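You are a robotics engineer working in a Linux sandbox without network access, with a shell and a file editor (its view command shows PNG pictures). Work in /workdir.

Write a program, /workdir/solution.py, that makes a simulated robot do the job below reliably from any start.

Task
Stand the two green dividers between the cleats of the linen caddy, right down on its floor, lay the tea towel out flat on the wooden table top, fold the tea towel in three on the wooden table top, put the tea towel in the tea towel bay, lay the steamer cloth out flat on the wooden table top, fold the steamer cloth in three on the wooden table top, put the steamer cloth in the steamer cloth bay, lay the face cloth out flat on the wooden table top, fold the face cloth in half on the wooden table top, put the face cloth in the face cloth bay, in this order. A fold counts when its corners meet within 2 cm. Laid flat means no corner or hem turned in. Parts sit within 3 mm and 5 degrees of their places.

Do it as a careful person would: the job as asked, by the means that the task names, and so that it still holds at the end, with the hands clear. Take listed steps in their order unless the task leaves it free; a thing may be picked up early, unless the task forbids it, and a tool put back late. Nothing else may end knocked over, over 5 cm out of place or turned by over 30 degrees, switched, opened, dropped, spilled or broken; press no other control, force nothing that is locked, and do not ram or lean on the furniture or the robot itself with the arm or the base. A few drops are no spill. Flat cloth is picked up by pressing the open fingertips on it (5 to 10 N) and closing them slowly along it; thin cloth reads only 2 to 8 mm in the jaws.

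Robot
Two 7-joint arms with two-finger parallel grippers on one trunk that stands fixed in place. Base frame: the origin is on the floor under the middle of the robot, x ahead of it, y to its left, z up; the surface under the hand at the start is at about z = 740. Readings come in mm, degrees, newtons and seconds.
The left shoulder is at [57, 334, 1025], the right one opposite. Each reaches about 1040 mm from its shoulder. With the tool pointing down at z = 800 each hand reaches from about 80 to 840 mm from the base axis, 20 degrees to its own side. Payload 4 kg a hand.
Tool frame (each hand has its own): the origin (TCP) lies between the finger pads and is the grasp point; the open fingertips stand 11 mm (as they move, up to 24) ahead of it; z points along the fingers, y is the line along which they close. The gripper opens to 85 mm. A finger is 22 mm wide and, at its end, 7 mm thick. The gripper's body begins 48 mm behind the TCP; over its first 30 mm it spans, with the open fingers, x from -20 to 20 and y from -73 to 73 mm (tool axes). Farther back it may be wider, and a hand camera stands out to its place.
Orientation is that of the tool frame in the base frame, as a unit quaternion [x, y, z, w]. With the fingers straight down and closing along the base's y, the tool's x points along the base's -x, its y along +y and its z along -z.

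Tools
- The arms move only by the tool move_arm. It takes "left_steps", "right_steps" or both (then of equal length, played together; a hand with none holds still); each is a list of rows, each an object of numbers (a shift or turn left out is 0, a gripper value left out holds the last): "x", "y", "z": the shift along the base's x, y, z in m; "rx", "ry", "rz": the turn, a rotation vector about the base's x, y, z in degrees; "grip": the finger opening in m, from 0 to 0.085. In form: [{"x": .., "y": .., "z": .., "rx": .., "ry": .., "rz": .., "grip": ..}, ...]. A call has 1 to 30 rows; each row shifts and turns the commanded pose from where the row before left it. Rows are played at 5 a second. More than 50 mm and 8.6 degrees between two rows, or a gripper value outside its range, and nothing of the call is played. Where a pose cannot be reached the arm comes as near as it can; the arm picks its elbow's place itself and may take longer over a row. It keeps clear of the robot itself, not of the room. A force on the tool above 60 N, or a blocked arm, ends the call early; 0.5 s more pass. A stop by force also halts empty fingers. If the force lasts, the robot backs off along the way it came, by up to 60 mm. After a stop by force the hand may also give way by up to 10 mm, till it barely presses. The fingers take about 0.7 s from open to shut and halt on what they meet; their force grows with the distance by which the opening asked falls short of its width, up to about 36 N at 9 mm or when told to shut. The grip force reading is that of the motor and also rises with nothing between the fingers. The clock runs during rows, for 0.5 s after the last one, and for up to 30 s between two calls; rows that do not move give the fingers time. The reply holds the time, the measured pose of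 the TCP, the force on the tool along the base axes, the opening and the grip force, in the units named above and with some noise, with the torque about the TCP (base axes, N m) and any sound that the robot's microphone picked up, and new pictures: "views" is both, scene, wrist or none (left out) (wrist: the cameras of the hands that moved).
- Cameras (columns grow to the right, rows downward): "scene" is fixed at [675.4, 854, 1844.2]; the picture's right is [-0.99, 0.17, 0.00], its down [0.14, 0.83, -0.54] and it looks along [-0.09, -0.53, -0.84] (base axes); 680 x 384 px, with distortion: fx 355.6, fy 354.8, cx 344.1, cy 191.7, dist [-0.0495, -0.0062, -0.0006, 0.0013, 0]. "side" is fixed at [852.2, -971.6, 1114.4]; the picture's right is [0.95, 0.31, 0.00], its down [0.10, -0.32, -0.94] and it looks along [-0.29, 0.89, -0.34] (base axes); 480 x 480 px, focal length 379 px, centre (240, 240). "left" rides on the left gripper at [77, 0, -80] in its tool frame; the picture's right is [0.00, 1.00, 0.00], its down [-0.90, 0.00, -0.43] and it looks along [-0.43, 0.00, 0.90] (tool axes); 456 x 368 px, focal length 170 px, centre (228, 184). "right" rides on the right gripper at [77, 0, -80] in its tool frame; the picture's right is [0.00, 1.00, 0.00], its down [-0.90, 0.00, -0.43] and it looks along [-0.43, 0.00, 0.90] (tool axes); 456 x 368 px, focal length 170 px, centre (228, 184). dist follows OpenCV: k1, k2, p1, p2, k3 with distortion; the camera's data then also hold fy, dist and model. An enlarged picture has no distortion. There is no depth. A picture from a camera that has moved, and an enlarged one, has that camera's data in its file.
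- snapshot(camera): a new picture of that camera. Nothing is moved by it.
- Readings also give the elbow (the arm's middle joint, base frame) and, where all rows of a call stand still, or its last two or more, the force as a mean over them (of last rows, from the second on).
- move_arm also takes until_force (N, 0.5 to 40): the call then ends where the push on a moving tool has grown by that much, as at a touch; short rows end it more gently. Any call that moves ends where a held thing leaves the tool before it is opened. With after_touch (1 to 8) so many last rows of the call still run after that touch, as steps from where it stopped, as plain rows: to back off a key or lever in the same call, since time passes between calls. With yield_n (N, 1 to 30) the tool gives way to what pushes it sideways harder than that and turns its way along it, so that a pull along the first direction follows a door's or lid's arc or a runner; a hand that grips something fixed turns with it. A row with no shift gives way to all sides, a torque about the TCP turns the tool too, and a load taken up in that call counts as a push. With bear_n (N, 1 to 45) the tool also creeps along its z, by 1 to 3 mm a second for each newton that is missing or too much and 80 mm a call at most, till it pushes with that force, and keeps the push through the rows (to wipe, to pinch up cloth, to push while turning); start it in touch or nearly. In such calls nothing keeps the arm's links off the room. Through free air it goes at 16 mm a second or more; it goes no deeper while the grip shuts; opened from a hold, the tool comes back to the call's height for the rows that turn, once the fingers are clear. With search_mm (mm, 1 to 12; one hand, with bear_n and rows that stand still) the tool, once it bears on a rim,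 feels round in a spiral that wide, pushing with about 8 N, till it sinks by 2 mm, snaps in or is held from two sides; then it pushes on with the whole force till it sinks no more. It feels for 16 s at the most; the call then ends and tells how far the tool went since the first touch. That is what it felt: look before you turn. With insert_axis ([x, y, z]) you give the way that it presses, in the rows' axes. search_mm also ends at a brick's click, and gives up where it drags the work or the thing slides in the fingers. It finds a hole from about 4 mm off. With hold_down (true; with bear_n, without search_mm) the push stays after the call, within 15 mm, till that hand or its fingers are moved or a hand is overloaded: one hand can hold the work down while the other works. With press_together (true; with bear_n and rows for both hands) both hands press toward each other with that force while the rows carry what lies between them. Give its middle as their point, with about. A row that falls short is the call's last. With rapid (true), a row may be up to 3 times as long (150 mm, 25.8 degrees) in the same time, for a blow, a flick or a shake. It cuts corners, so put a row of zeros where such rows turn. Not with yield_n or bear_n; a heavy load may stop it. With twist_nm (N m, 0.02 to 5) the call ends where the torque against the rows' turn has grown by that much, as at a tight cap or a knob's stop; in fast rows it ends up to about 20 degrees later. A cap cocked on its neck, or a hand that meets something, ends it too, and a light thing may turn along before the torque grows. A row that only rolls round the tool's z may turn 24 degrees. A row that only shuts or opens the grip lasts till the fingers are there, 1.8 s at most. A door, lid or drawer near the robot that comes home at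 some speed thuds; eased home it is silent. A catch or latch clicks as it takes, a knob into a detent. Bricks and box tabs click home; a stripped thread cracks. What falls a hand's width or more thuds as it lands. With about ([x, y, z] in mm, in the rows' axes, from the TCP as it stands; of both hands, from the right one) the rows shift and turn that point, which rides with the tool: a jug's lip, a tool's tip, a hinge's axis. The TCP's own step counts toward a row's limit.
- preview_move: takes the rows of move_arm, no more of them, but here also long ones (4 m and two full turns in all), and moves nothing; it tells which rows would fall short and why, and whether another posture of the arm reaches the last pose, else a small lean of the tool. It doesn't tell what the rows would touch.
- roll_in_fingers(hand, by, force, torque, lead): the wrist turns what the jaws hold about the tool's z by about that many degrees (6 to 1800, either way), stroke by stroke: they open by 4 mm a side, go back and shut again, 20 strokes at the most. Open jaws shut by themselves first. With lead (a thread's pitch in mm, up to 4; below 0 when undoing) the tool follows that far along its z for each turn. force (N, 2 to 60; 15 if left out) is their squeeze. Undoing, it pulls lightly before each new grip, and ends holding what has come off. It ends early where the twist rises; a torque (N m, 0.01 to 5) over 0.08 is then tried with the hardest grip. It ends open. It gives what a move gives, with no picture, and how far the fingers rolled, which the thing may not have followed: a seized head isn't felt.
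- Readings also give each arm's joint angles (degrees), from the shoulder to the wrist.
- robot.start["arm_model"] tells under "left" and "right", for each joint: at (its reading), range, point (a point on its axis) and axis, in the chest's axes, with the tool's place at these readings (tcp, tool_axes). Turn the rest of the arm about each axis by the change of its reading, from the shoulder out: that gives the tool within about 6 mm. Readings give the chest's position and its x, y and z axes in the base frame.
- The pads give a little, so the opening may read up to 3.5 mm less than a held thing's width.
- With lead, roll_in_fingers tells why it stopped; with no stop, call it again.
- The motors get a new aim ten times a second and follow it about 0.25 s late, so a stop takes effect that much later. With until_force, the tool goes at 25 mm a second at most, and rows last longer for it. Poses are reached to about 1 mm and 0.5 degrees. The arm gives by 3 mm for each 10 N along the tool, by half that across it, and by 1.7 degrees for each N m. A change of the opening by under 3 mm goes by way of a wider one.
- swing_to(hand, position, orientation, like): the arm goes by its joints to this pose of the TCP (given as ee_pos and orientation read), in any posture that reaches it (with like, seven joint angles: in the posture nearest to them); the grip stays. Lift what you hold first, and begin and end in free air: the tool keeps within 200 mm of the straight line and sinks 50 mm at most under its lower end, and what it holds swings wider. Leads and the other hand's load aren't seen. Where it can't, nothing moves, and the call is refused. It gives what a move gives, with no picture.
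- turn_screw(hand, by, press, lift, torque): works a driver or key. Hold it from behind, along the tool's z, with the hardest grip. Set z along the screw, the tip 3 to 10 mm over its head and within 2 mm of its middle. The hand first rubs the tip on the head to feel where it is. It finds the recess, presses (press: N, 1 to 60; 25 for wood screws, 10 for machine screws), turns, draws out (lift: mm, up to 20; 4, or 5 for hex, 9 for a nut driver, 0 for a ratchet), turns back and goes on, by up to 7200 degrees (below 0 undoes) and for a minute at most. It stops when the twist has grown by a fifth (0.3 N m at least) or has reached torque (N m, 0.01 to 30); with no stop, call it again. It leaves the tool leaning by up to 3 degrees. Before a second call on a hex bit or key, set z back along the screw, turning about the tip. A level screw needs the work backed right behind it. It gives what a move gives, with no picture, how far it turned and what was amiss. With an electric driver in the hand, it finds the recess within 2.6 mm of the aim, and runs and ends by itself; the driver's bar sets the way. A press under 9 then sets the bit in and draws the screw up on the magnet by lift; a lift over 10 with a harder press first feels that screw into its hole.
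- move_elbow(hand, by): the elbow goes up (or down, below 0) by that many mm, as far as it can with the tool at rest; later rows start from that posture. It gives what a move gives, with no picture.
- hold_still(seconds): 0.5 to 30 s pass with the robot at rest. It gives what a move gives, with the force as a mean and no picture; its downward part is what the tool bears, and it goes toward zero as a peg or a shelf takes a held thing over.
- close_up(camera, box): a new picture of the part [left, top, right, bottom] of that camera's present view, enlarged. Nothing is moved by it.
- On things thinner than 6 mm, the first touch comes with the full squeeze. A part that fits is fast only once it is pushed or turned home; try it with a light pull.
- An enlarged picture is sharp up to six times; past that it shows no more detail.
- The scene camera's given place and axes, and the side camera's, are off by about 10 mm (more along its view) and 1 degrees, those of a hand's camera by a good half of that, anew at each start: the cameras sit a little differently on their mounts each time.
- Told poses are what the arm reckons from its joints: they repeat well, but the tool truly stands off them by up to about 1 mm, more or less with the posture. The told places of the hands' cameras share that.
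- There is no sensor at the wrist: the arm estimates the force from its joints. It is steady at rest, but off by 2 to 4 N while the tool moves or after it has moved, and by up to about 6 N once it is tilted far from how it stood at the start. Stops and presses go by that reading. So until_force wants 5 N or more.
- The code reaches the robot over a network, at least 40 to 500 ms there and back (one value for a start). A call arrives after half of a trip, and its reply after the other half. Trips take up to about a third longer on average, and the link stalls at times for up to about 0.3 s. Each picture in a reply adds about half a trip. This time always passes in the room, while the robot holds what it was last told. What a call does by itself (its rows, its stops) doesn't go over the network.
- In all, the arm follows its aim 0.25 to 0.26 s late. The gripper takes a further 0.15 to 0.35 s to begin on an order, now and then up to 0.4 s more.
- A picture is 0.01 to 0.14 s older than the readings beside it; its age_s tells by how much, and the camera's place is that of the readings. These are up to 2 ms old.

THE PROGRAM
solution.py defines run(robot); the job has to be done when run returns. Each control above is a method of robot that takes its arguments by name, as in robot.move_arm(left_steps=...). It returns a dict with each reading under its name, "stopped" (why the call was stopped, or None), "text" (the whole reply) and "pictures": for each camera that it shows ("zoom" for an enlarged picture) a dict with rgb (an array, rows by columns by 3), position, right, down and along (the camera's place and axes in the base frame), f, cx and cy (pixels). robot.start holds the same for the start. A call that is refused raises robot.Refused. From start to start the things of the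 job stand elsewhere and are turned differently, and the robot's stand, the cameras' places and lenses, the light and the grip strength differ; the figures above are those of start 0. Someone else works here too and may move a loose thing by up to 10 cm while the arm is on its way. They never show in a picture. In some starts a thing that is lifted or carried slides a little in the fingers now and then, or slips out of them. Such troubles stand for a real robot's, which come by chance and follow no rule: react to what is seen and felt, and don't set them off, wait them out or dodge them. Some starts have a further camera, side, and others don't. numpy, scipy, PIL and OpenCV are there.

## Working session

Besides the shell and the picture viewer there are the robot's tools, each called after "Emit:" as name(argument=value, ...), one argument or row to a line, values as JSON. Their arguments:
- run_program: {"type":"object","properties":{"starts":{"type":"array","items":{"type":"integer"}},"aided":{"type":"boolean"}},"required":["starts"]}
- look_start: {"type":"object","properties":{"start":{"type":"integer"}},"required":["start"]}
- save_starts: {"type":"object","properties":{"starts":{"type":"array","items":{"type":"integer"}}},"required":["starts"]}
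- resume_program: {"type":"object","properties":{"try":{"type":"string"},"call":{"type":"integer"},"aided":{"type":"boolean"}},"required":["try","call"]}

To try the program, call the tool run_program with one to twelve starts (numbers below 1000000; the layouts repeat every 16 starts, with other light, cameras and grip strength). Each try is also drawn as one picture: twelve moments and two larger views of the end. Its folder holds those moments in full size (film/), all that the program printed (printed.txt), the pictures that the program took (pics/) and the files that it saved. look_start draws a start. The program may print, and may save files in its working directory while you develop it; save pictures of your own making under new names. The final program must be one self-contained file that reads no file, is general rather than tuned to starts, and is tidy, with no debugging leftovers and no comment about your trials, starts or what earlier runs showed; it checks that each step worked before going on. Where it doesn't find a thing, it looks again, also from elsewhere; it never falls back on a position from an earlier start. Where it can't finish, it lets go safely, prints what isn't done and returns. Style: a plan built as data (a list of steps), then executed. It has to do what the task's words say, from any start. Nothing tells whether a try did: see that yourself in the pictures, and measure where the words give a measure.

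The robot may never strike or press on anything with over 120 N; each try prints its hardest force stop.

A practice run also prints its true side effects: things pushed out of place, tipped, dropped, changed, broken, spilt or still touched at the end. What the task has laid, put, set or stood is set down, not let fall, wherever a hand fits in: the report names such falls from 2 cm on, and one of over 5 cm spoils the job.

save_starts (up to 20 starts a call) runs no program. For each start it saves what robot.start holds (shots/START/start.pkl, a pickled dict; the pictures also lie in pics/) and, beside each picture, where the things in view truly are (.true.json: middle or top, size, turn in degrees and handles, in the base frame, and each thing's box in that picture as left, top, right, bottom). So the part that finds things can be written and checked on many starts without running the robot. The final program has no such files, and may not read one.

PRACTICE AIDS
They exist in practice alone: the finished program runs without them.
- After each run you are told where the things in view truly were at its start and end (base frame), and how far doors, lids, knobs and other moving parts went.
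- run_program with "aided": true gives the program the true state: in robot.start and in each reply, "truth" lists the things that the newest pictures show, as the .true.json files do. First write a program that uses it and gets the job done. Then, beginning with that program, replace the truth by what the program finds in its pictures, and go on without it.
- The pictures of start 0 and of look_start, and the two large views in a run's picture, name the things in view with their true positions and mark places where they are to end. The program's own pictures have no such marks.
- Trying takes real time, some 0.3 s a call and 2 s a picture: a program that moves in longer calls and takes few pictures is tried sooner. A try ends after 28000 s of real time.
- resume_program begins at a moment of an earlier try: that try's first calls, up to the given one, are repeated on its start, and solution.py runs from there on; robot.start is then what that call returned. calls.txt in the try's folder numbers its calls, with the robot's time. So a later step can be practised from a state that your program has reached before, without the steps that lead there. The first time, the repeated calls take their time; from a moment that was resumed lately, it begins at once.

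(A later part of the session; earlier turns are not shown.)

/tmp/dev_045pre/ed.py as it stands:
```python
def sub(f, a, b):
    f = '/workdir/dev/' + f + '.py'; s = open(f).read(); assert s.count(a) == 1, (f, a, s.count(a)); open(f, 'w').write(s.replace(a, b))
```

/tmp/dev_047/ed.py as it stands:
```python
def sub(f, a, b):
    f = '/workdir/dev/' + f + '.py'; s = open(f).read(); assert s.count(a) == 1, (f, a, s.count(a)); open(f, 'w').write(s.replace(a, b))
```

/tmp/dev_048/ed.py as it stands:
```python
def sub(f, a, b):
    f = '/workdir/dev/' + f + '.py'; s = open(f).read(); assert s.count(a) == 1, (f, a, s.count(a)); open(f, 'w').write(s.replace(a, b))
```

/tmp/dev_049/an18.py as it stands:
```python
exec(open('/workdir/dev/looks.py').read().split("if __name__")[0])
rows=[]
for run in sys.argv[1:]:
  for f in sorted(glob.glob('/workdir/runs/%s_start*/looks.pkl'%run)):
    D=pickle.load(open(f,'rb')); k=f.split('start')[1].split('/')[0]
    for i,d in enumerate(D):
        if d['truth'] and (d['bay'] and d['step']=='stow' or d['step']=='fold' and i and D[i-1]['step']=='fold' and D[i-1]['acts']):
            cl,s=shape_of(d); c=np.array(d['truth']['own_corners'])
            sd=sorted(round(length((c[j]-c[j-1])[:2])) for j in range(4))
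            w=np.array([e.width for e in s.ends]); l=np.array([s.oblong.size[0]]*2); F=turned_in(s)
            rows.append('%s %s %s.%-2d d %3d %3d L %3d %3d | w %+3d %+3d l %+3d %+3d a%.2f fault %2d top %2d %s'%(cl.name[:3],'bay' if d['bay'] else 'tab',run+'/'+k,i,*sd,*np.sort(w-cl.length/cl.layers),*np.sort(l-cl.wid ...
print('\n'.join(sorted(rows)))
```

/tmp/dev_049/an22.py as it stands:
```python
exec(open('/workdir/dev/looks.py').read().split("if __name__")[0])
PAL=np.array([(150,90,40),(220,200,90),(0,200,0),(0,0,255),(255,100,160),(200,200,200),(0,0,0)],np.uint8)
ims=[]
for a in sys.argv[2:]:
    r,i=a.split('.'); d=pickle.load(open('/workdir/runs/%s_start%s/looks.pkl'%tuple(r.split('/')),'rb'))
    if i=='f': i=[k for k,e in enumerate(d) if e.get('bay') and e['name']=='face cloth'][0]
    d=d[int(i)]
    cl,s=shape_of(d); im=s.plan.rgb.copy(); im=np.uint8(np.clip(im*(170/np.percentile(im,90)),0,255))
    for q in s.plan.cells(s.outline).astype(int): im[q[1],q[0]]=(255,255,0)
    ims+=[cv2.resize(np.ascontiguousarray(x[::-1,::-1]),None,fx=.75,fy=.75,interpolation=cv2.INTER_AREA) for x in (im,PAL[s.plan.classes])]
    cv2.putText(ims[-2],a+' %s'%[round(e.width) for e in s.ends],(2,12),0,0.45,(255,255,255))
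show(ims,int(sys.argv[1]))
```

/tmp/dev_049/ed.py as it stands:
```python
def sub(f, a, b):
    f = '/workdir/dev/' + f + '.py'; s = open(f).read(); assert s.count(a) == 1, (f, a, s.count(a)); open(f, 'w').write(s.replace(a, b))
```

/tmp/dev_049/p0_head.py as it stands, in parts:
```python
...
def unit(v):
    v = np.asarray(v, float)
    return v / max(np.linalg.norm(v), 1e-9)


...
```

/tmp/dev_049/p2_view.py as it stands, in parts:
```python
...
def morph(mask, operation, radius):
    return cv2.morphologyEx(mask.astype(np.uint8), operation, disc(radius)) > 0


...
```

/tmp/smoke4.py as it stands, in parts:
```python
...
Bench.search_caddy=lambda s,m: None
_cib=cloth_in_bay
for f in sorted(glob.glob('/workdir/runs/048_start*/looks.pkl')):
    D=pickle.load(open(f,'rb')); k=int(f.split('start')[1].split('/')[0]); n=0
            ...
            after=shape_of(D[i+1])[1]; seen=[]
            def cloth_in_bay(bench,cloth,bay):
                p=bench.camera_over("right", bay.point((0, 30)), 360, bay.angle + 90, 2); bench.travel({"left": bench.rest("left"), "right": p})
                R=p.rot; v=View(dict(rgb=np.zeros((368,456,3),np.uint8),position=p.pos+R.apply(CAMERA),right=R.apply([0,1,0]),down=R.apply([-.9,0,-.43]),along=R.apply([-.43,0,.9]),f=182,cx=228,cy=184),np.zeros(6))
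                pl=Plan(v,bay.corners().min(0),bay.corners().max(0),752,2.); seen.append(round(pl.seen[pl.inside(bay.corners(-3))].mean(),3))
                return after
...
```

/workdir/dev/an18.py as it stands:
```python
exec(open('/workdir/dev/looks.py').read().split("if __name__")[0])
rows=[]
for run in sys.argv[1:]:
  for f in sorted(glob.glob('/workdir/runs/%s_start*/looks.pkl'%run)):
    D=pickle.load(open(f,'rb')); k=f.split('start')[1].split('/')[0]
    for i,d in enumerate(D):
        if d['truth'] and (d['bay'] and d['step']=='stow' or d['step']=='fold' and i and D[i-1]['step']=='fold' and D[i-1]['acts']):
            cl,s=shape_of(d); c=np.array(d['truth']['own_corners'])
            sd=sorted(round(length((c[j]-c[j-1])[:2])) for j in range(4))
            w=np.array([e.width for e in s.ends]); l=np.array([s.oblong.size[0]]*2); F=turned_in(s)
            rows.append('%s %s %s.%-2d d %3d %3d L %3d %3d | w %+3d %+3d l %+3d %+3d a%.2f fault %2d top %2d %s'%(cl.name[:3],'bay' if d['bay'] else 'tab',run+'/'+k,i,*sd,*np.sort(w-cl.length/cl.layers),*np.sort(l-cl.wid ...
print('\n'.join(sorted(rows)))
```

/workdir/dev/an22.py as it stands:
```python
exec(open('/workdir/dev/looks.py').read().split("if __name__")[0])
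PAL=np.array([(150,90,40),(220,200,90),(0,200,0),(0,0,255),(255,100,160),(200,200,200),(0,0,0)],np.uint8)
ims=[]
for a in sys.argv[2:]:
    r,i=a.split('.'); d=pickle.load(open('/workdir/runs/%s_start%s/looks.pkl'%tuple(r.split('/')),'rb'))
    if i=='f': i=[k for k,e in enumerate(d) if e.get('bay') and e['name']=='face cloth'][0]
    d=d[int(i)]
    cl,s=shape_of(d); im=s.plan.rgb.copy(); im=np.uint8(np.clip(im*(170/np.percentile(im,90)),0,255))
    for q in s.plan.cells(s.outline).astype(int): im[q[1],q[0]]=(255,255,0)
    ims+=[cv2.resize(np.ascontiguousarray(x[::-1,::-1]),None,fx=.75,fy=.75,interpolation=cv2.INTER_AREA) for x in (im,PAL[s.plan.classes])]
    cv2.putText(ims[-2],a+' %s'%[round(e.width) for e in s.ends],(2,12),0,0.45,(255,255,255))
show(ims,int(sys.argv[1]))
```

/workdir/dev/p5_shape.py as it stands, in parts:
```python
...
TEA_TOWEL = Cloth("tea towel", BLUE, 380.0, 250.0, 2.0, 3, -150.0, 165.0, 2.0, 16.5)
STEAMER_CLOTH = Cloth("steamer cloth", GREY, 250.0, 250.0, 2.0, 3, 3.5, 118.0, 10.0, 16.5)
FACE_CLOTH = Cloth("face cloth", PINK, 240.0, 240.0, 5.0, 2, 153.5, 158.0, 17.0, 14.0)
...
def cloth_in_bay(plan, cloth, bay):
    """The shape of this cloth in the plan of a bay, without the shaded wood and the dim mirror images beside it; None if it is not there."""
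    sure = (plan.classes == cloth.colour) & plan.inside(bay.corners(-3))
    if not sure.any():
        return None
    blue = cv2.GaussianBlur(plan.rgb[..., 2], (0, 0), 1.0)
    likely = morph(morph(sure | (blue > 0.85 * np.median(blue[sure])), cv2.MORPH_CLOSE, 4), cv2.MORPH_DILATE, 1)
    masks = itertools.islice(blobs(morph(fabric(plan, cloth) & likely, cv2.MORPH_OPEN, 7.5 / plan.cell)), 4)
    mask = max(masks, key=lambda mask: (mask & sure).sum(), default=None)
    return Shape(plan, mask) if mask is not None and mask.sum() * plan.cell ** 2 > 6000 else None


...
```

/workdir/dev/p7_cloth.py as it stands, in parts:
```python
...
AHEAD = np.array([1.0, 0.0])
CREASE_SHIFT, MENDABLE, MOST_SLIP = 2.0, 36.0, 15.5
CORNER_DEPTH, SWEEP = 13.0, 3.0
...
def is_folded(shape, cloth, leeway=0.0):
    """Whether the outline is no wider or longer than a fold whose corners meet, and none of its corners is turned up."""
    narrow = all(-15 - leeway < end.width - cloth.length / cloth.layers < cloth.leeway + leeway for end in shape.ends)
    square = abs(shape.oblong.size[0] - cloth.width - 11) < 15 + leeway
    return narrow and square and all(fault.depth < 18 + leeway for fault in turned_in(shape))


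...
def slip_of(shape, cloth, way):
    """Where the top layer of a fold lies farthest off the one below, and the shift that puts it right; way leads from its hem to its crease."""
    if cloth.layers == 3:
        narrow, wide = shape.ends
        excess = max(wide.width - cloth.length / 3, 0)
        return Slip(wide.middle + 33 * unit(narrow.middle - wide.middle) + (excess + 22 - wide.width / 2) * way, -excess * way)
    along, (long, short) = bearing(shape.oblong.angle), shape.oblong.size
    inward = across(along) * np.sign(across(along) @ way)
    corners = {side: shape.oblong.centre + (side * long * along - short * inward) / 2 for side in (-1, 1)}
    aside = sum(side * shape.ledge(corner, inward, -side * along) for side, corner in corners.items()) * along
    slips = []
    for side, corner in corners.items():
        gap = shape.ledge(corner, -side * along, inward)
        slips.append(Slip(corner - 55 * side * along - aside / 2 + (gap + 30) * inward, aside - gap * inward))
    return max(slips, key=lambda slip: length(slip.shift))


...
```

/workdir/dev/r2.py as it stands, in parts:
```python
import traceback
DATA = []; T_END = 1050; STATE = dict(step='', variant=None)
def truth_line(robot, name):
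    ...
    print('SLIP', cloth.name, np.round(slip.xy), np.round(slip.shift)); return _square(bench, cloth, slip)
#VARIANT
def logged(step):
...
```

```bash
cd /workdir; python3 - <<'EOF'
exec(open('/workdir/dev/ed.py').read())
sub('p7_cloth','MOST_SLIP = 2.0, 36.0, 15.5','MOST_SLIP = 2.0, 36.0, 16.0')
sub('p7_cloth','''and the shift that puts it right; way leads from its hem to its crease."""''','''and the shift that puts it right; way points to its leading edge."""''')
s=open('dev/an18.py').read()
s=s.replace("'ok' if is_folded(s,cl) else 'NO'))","('ok' if is_folded(s,cl) else 'NO')+' slip %s'%np.round(slip_of(s,cl,unit(s.centre-c[:,:2].mean(0))).shift)*(cl.layers==2)))")
open('dev/an18.py','w').write(s)
EOF
python3 dev/an18.py 048 049 | grep -v "^ste tab\|^tea tab" | cut -c1-110; sed -i 's/_cib=cloth_in_bay//; s/def cloth_in_bay/def look_into/; s/048_start/049_start/' /tmp/smoke4.py; cd /tmp; time python3 /tmp/smoke4.py
```

```text
fac bay 048/116.28 d   1   4 L 247 249 | w -19  +4 l +10 +10 a1.03 fault 19 top 15 NO slip [0. 0.]
fac bay 048/117.30 d   7  12 L 247 248 | w  +3  +3 l +16 +16 a1.07 fault  7 top 17 ok slip [ 6. -0.]
fac bay 048/118.28 d  16  36 L 243 250 | w  -3  +2 l +16 +16 a1.06 fault 14 top 19 ok slip [33. 17.]
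fac bay 048/124.27 d   5   7 L 245 246 | w  -2  +2 l +12 +12 a1.05 fault  0 top 25 ok slip [0. 0.]
fac bay 048/126.25 d   8  14 L 246 247 | w -31  +3 l +17 +17 a1.01 fault 23 top 20 NO slip [12. -1.]
fac bay 049/128.27 d  13  14 L 247 248 | w  -3  +3 l +21 +21 a1.06 fault  7 top 31 ok slip [ 9. 13.]
fac bay 049/129.28 d  11  12 L 247 247 | w  +1  +3 l +18 +18 a1.08 fault  8 top 20 ok slip [-0. 12.]
fac bay 049/130.41 d   7   7 L 247 248 | w  +3  +6 l +12 +12 a1.06 fault  0 top 17 ok slip [0. 0.]
fac bay 049/134.28 d   9  20 L 245 247 | w  +3  +5 l +17 +17 a1.07 fault  0 top 24 ok slip [18.  1.]
fac bay 049/135.25 d  10  19 L 245 247 | w  +2  +5 l +12 +12 a1.07 fault  0 top 19 ok slip [16.  1.]
fac bay 049/139.34 d  24  39 L 247 249 | w  +2  +6 l +27 +27 a1.08 fault 14 top 33 NO slip [32. 19.]
fac tab 048/116.26 d   4  10 L 248 248 | w +10 +11 l +16 +16 a1.15 fault  0 top 21 ok slip [0. 0.]
fac tab 048/117.28 d   5   9 L 247 248 | w  +9  +9 l +12 +12 a1.12 fault  0 top 17 ok slip [0. 0.]
fac tab 048/118.26 d  10  19 L 247 248 | w  +7 +10 l +19 +19 a1.11 fault  0 top 26 ok slip [18.  6.]
fac tab 048/124.25 d   7  12 L 249 249 | w  +5  +8 l +16 +16 a1.12 fault  0 top 31 ok slip [0. 0.]
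fac tab 048/126.23 d  11  12 L 245 247 | w  +9 +10 l +15 +15 a1.14 fault  0 top 18 ok slip [0. 0.]
fac tab 049/128.25 d   6  14 L 247 249 | w  +2 +11 l +18 +18 a1.13 fault  0 top 31 ok slip [0. 0.]
fac tab 049/129.26 d  10  15 L 246 247 | w  +9 +10 l +15 +15 a1.14 fault  0 top 20 ok slip [0. 0.]
fac tab 049/130.39 d   9   9 L 246 247 | w  +3  +8 l +15 +15 a1.11 fault  0 top 32 ok slip [0. 0.]
fac tab 049/134.26 d   5   7 L 248 248 | w  +7  +9 l +16 +16 a1.13 fault  0 top 27 ok slip [0. 0.]
fac tab 049/135.23 d   4  10 L 246 247 | w  +9 +10 l +13 +13 a1.13 fault  0 top 18 ok slip [0. 0.]
fac tab 049/139.32 d   8  12 L 248 249 | w +11 +11 l +15 +15 a1.15 fault  0 top 19 ok slip [0. 0.]
ste bay 048/116.19 d  79 103 L 249 249 | w  +3 +16 l  +7  +7 a1.13 fault  0 top 21 NO
ste bay 048/117.22 d  78  81 L 241 255 | w  +0  +1 l +10 +10 a1.04 fault  0 top 18 ok
ste bay 048/118.19 d  98 103 L 227 253 | w +17 +20 l +13 +13 a1.24 fault 13 top 24 NO
ste bay 048/119.18 d  89 107 L 237 254 | w  +9 +25 l +12 +12 a1.28 fault 12 top 20 NO
ste bay 048/119.43 d  78  98 L 245 250 | w  +1 +15 l +12 +12 a1.14 fault  7 top 17 ok
ste bay 048/119.61 d  79  99 L 207 253 | w  -2 +19 l  +8  +8 a1.12 fault 15 top 24 NO
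ste bay 048/120.45 d  83 107 L 219 234 | w  +1 +22 l  +2  +2 a1.13 fault 10 top 22 NO
ste bay 048/121.31 d 105 115 L 227 250 | w +19 +29 l +12 +12 a1.34 fault 14 top 23 NO
ste bay 048/121.46 d  93  96 L 233 246 | w +14 +15 l  +7  +7 a1.21 fault 13 top 19 ok
ste bay 048/121.56 d  59  69 L 239 256 | w  -4  +4 l  +9  +9 a1.00 fault  0 top 25 ok
ste bay 048/123.29 d 103 107 L 244 257 | w +20 +22 l +13 +13 a1.31 fault 14 top 16 NO
ste bay 048/123.44 d  81  91 L 243 253 | w  +0 +11 l +13 +13 a1.15 fault  8 top 17 ok
ste bay 048/124.19 d  82  94 L 249 252 | w  +3 +10 l +11 +11 a1.13 fault  0 top 17 ok
ste bay 048/125.35 d 106 109 L 225 245 | w +23 +24 l +14 +14 a1.26 fault 12 top 20 NO
ste bay 048/126.17 d  80  83 L 238 249 | w  +3  +4 l  +7  +7 a1.08 fault  7 top 23 ok
ste bay 049/128.19 d  77  83 L 238 253 | w  +0  +0 l +11 +11 a1.00 fault  0 top 25 ok
ste bay 049/129.17 d  78  84 L 248 254 | w  -6  +1 l  +9  +9 a1.03 fault  0 top 17 ok
ste bay 049/130.25 d  66  79 L 245 254 | w  +0  +1 l  +8  +8 a1.05 fault  0 top 17 ok
ste bay 049/131.32 d  60  73 L 238 253 | w  +4  +8 l +15 +15 a1.08 fault 13 top 38 ok
ste bay 049/131.33 d  70 103 L 232 253 | w  +3 +19 l +13 +13 a1.09 fault 16 top 20 NO
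ste bay 049/131.34 d  71  88 L 220 253 | w  -9  +0 l  +6  +6 a0.94 fault  0 top 29 ok
ste bay 049/132.31 d  76  84 L 237 255 | w  +0  +4 l +10 +10 a1.07 fault  0 top 17 ok
ste bay 049/134.17 d  78  99 L 243 255 | w  +0 +14 l  +9  +9 a1.14 fault  9 top 24 ok
ste bay 049/134.18 d  78  99 L 243 255 | w  +0 +15 l  +9  +9 a1.15 fault  9 top 24 ok
ste bay 049/134.19 d  74  82 L 239 254 | w  +0  +2 l +11 +11 a1.04 fault  0 top 24 ok
ste bay 049/135.17 d  77  84 L 247 253 | w  +1  +5 l +12 +12 a1.07 fault  9 top 16 ok
ste bay 049/136.36 d  49  75 L 244 256 | w  -5  -2 l  +7  +7 a1.02 fault  0 top 28 ok
ste bay 049/137.29 d  68 142 L 220 246 | w  +1 +22 l +17 +17 a1.35 fault 45 top 47 NO
ste bay 049/138.30 d  83  84 L 247 251 | w  +0  +2 l +12 +12 a1.06 fault 12 top 29 ok
ste bay 049/138.31 d  82  92 L 244 251 | w  +0  +9 l +11 +11 a1.05 fault 12 top 22 ok
ste bay 049/138.32 d  81  90 L 242 252 | w  -1  +8 l +11 +11 a1.03 fault 10 top 23 ok
ste bay 049/139.22 d  86  95 L 241 251 | w  +2 +11 l +15 +15 a1.10 fault 16 top 27 ok
ste bay 049/139.23 d  86  95 L 243 249 | w  +3 +12 l  +9  +9 a1.10 fault  9 top 27 ok
ste bay 049/139.24 d  75  87 L 240 252 | w  -4  +3 l  +7  +7 a1.02 fault  7 top 27 ok
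tea bay 048/116.10 d 117 121 L 232 254 | w  -2  +2 l  +9  +9 a1.01 fault 19 top 29 NO
tea bay 048/117.14 d 124 135 L 246 254 | w  +1 +10 l +10 +10 a1.08 fault  7 top 22 ok
tea bay 048/118.10 d 129 135 L 245 255 | w  +8 +11 l +11 +11 a1.10 fault 13 top 18 ok
tea bay 048/119.10 d 117 121 L 246 257 | w  -6  -1 l +12 +12 a0.99 fault  0 top 19 ok
tea bay 048/120.16 d 122 133 L 242 249 | w  -1  +0 l +15 +15 a1.01 fault  0 top 21 ok
tea bay 048/121.22 d 115 122 L 231 247 | w  -4  -1 l  +7  +7 a1.00 fault  0 top 24 ok
tea bay 048/122.13 d 140 147 L 240 251 | w +19 +23 l +11 +11 a1.18 fault 15 top 17 NO
tea bay 048/122.28 d 128 187 L 250 279 | w -51 -17 l +70 +70 a1.32 fault 35 top 57 NO
tea bay 048/123.22 d 109 130 L 205 246 | w  -1  +0 l  +6  +6 a0.98 fault 24 top 45 NO
tea bay 048/124.9  d 115 140 L 238 253 | w  -3 +16 l +10 +10 a1.02 fault  0 top 24 NO
tea bay 048/125.8  d 122 138 L 243 254 | w  -6 +14 l +11 +11 a1.04 fault 12 top 24 ok
tea bay 048/126.7  d 131 147 L 247 258 | w  +8 +19 l +12 +12 a1.14 fault 10 top 24 NO
tea bay 048/127.8  d 141 168 L 227 243 | w  +2 +37 l +23 +23 a1.20 fault 45 top 60 NO
tea bay 049/128.10 d 109 131 L 240 249 | w  -3  +4 l  +9  +9 a1.00 fault 15 top 21 ok
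tea bay 049/128.9  d 114 153 L 240 255 | w  -5 +23 l  +8  +8 a1.08 fault 17 top 21 NO
tea bay 049/129.7  d 120 121 L 249 256 | w  -3  +0 l +11 +11 a1.01 fault  0 top 19 ok
tea bay 049/130.15 d 131 136 L 245 249 | w  +4  +9 l  +9  +9 a1.04 fault  9 top 21 ok
tea bay 049/130.16 d 129 129 L 247 249 | w  +1  +2 l  +7  +7 a1.02 fault  0 top 19 ok
tea bay 049/131.10 d 138 143 L 246 247 | w +15 +16 l  +9  +9 a1.14 fault  9 top 18 NO
tea bay 049/131.11 d 129 136 L 244 248 | w  +5 +13 l +11 +11 a1.11 fault 10 top 18 ok
tea bay 049/131.12 d 122 129 L 244 245 | w  -2  +3 l +11 +11 a1.03 fault 13 top 19 ok
tea bay 049/132.11 d 115 132 L 244 254 | w  -1  +9 l +12 +12 a1.04 fault 10 top 21 ok
tea bay 049/132.12 d 115 127 L 243 255 | w  +0  +5 l +11 +11 a1.03 fault  9 top 22 ok
tea bay 049/133.21 d 122 136 L 235 253 | w  -3 +12 l +18 +18 a1.05 fault  0 top 27 ok
tea bay 049/133.22 d 122 135 L 236 254 | w  -1  +8 l +18 +18 a1.05 fault  0 top 25 ok
tea bay 049/133.23 d 115 119 L 234 255 | w  -9  +1 l +16 +16 a1.03 fault  0 top 22 ok
tea bay 049/133.24 d 109 115 L 239 254 | w  -9 +10 l +17 +17 a1.06 fault  0 top 18 ok
tea bay 049/134.9  d 127 128 L 248 252 | w  +2  +3 l  +6  +6 a1.00 fault  0 top 24 ok
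tea bay 049/135.8  d 117 122 L 237 258 | w  -8  -7 l +10 +10 a0.95 fault  0 top 24 ok
tea bay 049/136.19 d 119 138 L 249 251 | w  +5 +11 l +14 +14 a1.10 fault  7 top 17 ok
tea bay 049/136.20 d 119 129 L 250 251 | w  +3  +5 l +10 +10 a1.05 fault  8 top 17 ok
tea bay 049/137.18 d 113 122 L 240 257 | w  -5  -3 l  +8  +8 a0.98 fault  0 top 27 ok
tea bay 049/138.14 d 129 130 L 244 254 | w  +4  +7 l +15 +15 a1.08 fault 14 top 20 ok
tea bay 049/139.11 d 110 133 L 246 253 | w  -1  +4 l +11 +11 a1.00 fault 10 top 24 ok
128 8 tea ie folded in its bay out 26 -3 86 110 1.0 6
128 18 ste ok out 21 -4 32 56 1.0 2
128 26 fac ie folded in its bay out 27 -5 85 108 1.0 6
129 6 tea ok out 10 3 32 56 1.0 2
129 16 ste ok out 21 1 30 54 1.0 2
129 27 fac ok out 15 1 82 105 1.0 6
130 14 tea ok out 20 -3 33 58 1.0 2
130 24 ste ok out 19 0 32 56 1.0 2
130 40 fac ok out 15 1 32 55 1.0 2
131 9 tea ie folded in its bay out 21 -2 84 108 1.0 6
131 31 ste ok out 19 1 32 56 1.0 2
132 10 tea ok out 23 -4 34 58 1.0 2
132 30 ste ok out 25 0 32 56 1.0 2
133 20 tea ok out 22 1 83 108 1.0 6
134 8 tea ok out 21 -1 34 58 1.0 2
134 16 ste ok out 26 2 83 106 1.0 6
134 27 fac ie folded in its bay out 15 -6 84 108 1.0 6
135 7 tea ok out 31 -4 34 58 1.0 2
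135 16 ste ok out 21 -9 32 55 1.0 2
135 24 fac ie folded in its bay out 16 -14 84 108 1.0 6
136 18 tea ok out 33 1 83 107 1.0 6
136 35 ste ok out 22 -1 32 56 1.0 2
137 17 tea ok out 25 6 33 57 1.0 2
137 28 ste ie folded in its bay out 25 2 30 54 1.0 2
138 13 tea ok out 23 1 34 58 1.0 2
138 29 ste ok out 18 4 32 55 1.0 2
139 10 tea ok out 18 -5 34 58 1.0 2
139 21 ste ok out 20 3 82 105 1.0 6
139 33 fac ie folded in its bay out 16 0 86 109 1.0 6
real	0m12.784s
user	0m12.087s
sys	0m0.389s
```

```bash
cd /workdir; python3 - <<'EOF'
s=open('dev/r2.py').read()
s=s.replace("T_END = 1050","T_END = 430").replace("#VARIANT",'''FACE_CLOTH = FACE_CLOTH._replace(overshoot=11.0)
CLOTHS = (FACE_CLOTH, STEAMER_CLOTH, TEA_TOWEL)
PLAN = PLAN[:3] + [s._replace(subject=(FACE_CLOTH,)) for s in PLAN[-3:]]
''')
open('dev/r3.py','w').write(s)
EOF
./mk.sh r3; python3 dev/an22.py 2 048/116.10
```

```text
1912 solution.py
```

View /tmp/m.png

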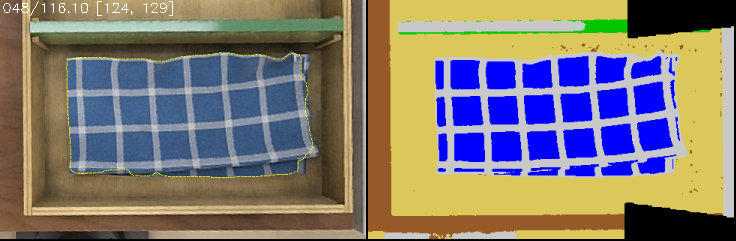

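```bash
cd /workdir; python3 dev/an18.py 048 049 > /tmp/a_old.txt; python3 - <<'EOF'
exec(open('/workdir/dev/ed.py').read())
sub('p5_shape','''    likely = morph(morph(sure | (blue > 0.85 * np.median(blue[sure])), cv2.MORPH_CLOSE, 4), cv2.MORPH_DILATE, 1)
''','''    likely = morph(morph(sure, cv2.MORPH_CLOSE, 8) | (blue > 0.85 * np.median(blue[sure])), cv2.MORPH_DILATE, 1)
''')
EOF
python3 dev/an18.py 048 049 > /tmp/a_new.txt; diff /tmp/a_old.txt /tmp/a_new.txt | grep '^[<>]' | sort -k2,4 -s | cut -c1-100 | awk '{k=$4; if (k==pk) { if ($NF!=pn || $(NF-3)-pf>3 || pf-$(NF-3)>3) {print pl; print $0} }; pk=k; pl=$0; pn=$NF; pf=$(NF-3)}'; ./mk.sh r3
```

```text
< tea bay 048/116.10 d 117 121 L 232 254 | w  -2  +2 l  +9  +9 a1.01 fault 19 top 29 NO
> tea bay 048/116.10 d 117 121 L 232 254 | w  -2  +0 l  +9  +9 a1.01 fault 15 top 29 ok
< tea bay 048/124.9  d 115 140 L 238 253 | w  -3 +16 l +10 +10 a1.02 fault  0 top 24 NO
> tea bay 048/124.9  d 115 140 L 238 253 | w  -3 +16 l  +9  +9 a1.02 fault  8 top 24 ok
< tea bay 048/125.8  d 122 138 L 243 254 | w  -6 +14 l +11 +11 a1.04 fault 12 top 24 ok
> tea bay 048/125.8  d 122 138 L 243 254 | w  -6 +14 l +11 +11 a1.04 fault  0 top 24 ok
< tea bay 048/127.8  d 141 168 L 227 243 | w  +2 +37 l +23 +23 a1.20 fault 45 top 60 NO
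> tea bay 048/127.8  d 141 168 L 227 243 | w  +2 +36 l +24 +24 a1.08 fault 25 top 60 NO
< tea bay 049/130.16 d 129 129 L 247 249 | w  +1  +2 l  +7  +7 a1.02 fault  0 top 19 ok
> tea bay 049/130.16 d 129 129 L 247 249 | w  +2  +2 l  +7  +7 a1.02 fault  8 top 19 ok
< tea bay 049/131.10 d 138 143 L 246 247 | w +15 +16 l  +9  +9 a1.14 fault  9 top 18 NO
> tea bay 049/131.10 d 138 143 L 246 247 | w +15 +17 l  +9  +9 a1.14 fault  0 top 18 NO
< tea bay 049/134.9  d 127 128 L 248 252 | w  +2  +3 l  +6  +6 a1.00 fault  0 top 24 ok
> tea bay 049/134.9  d 127 128 L 248 252 | w  +1  +2 l  +6  +6 a0.99 fault  9 top 24 ok
1912 solution.py
```

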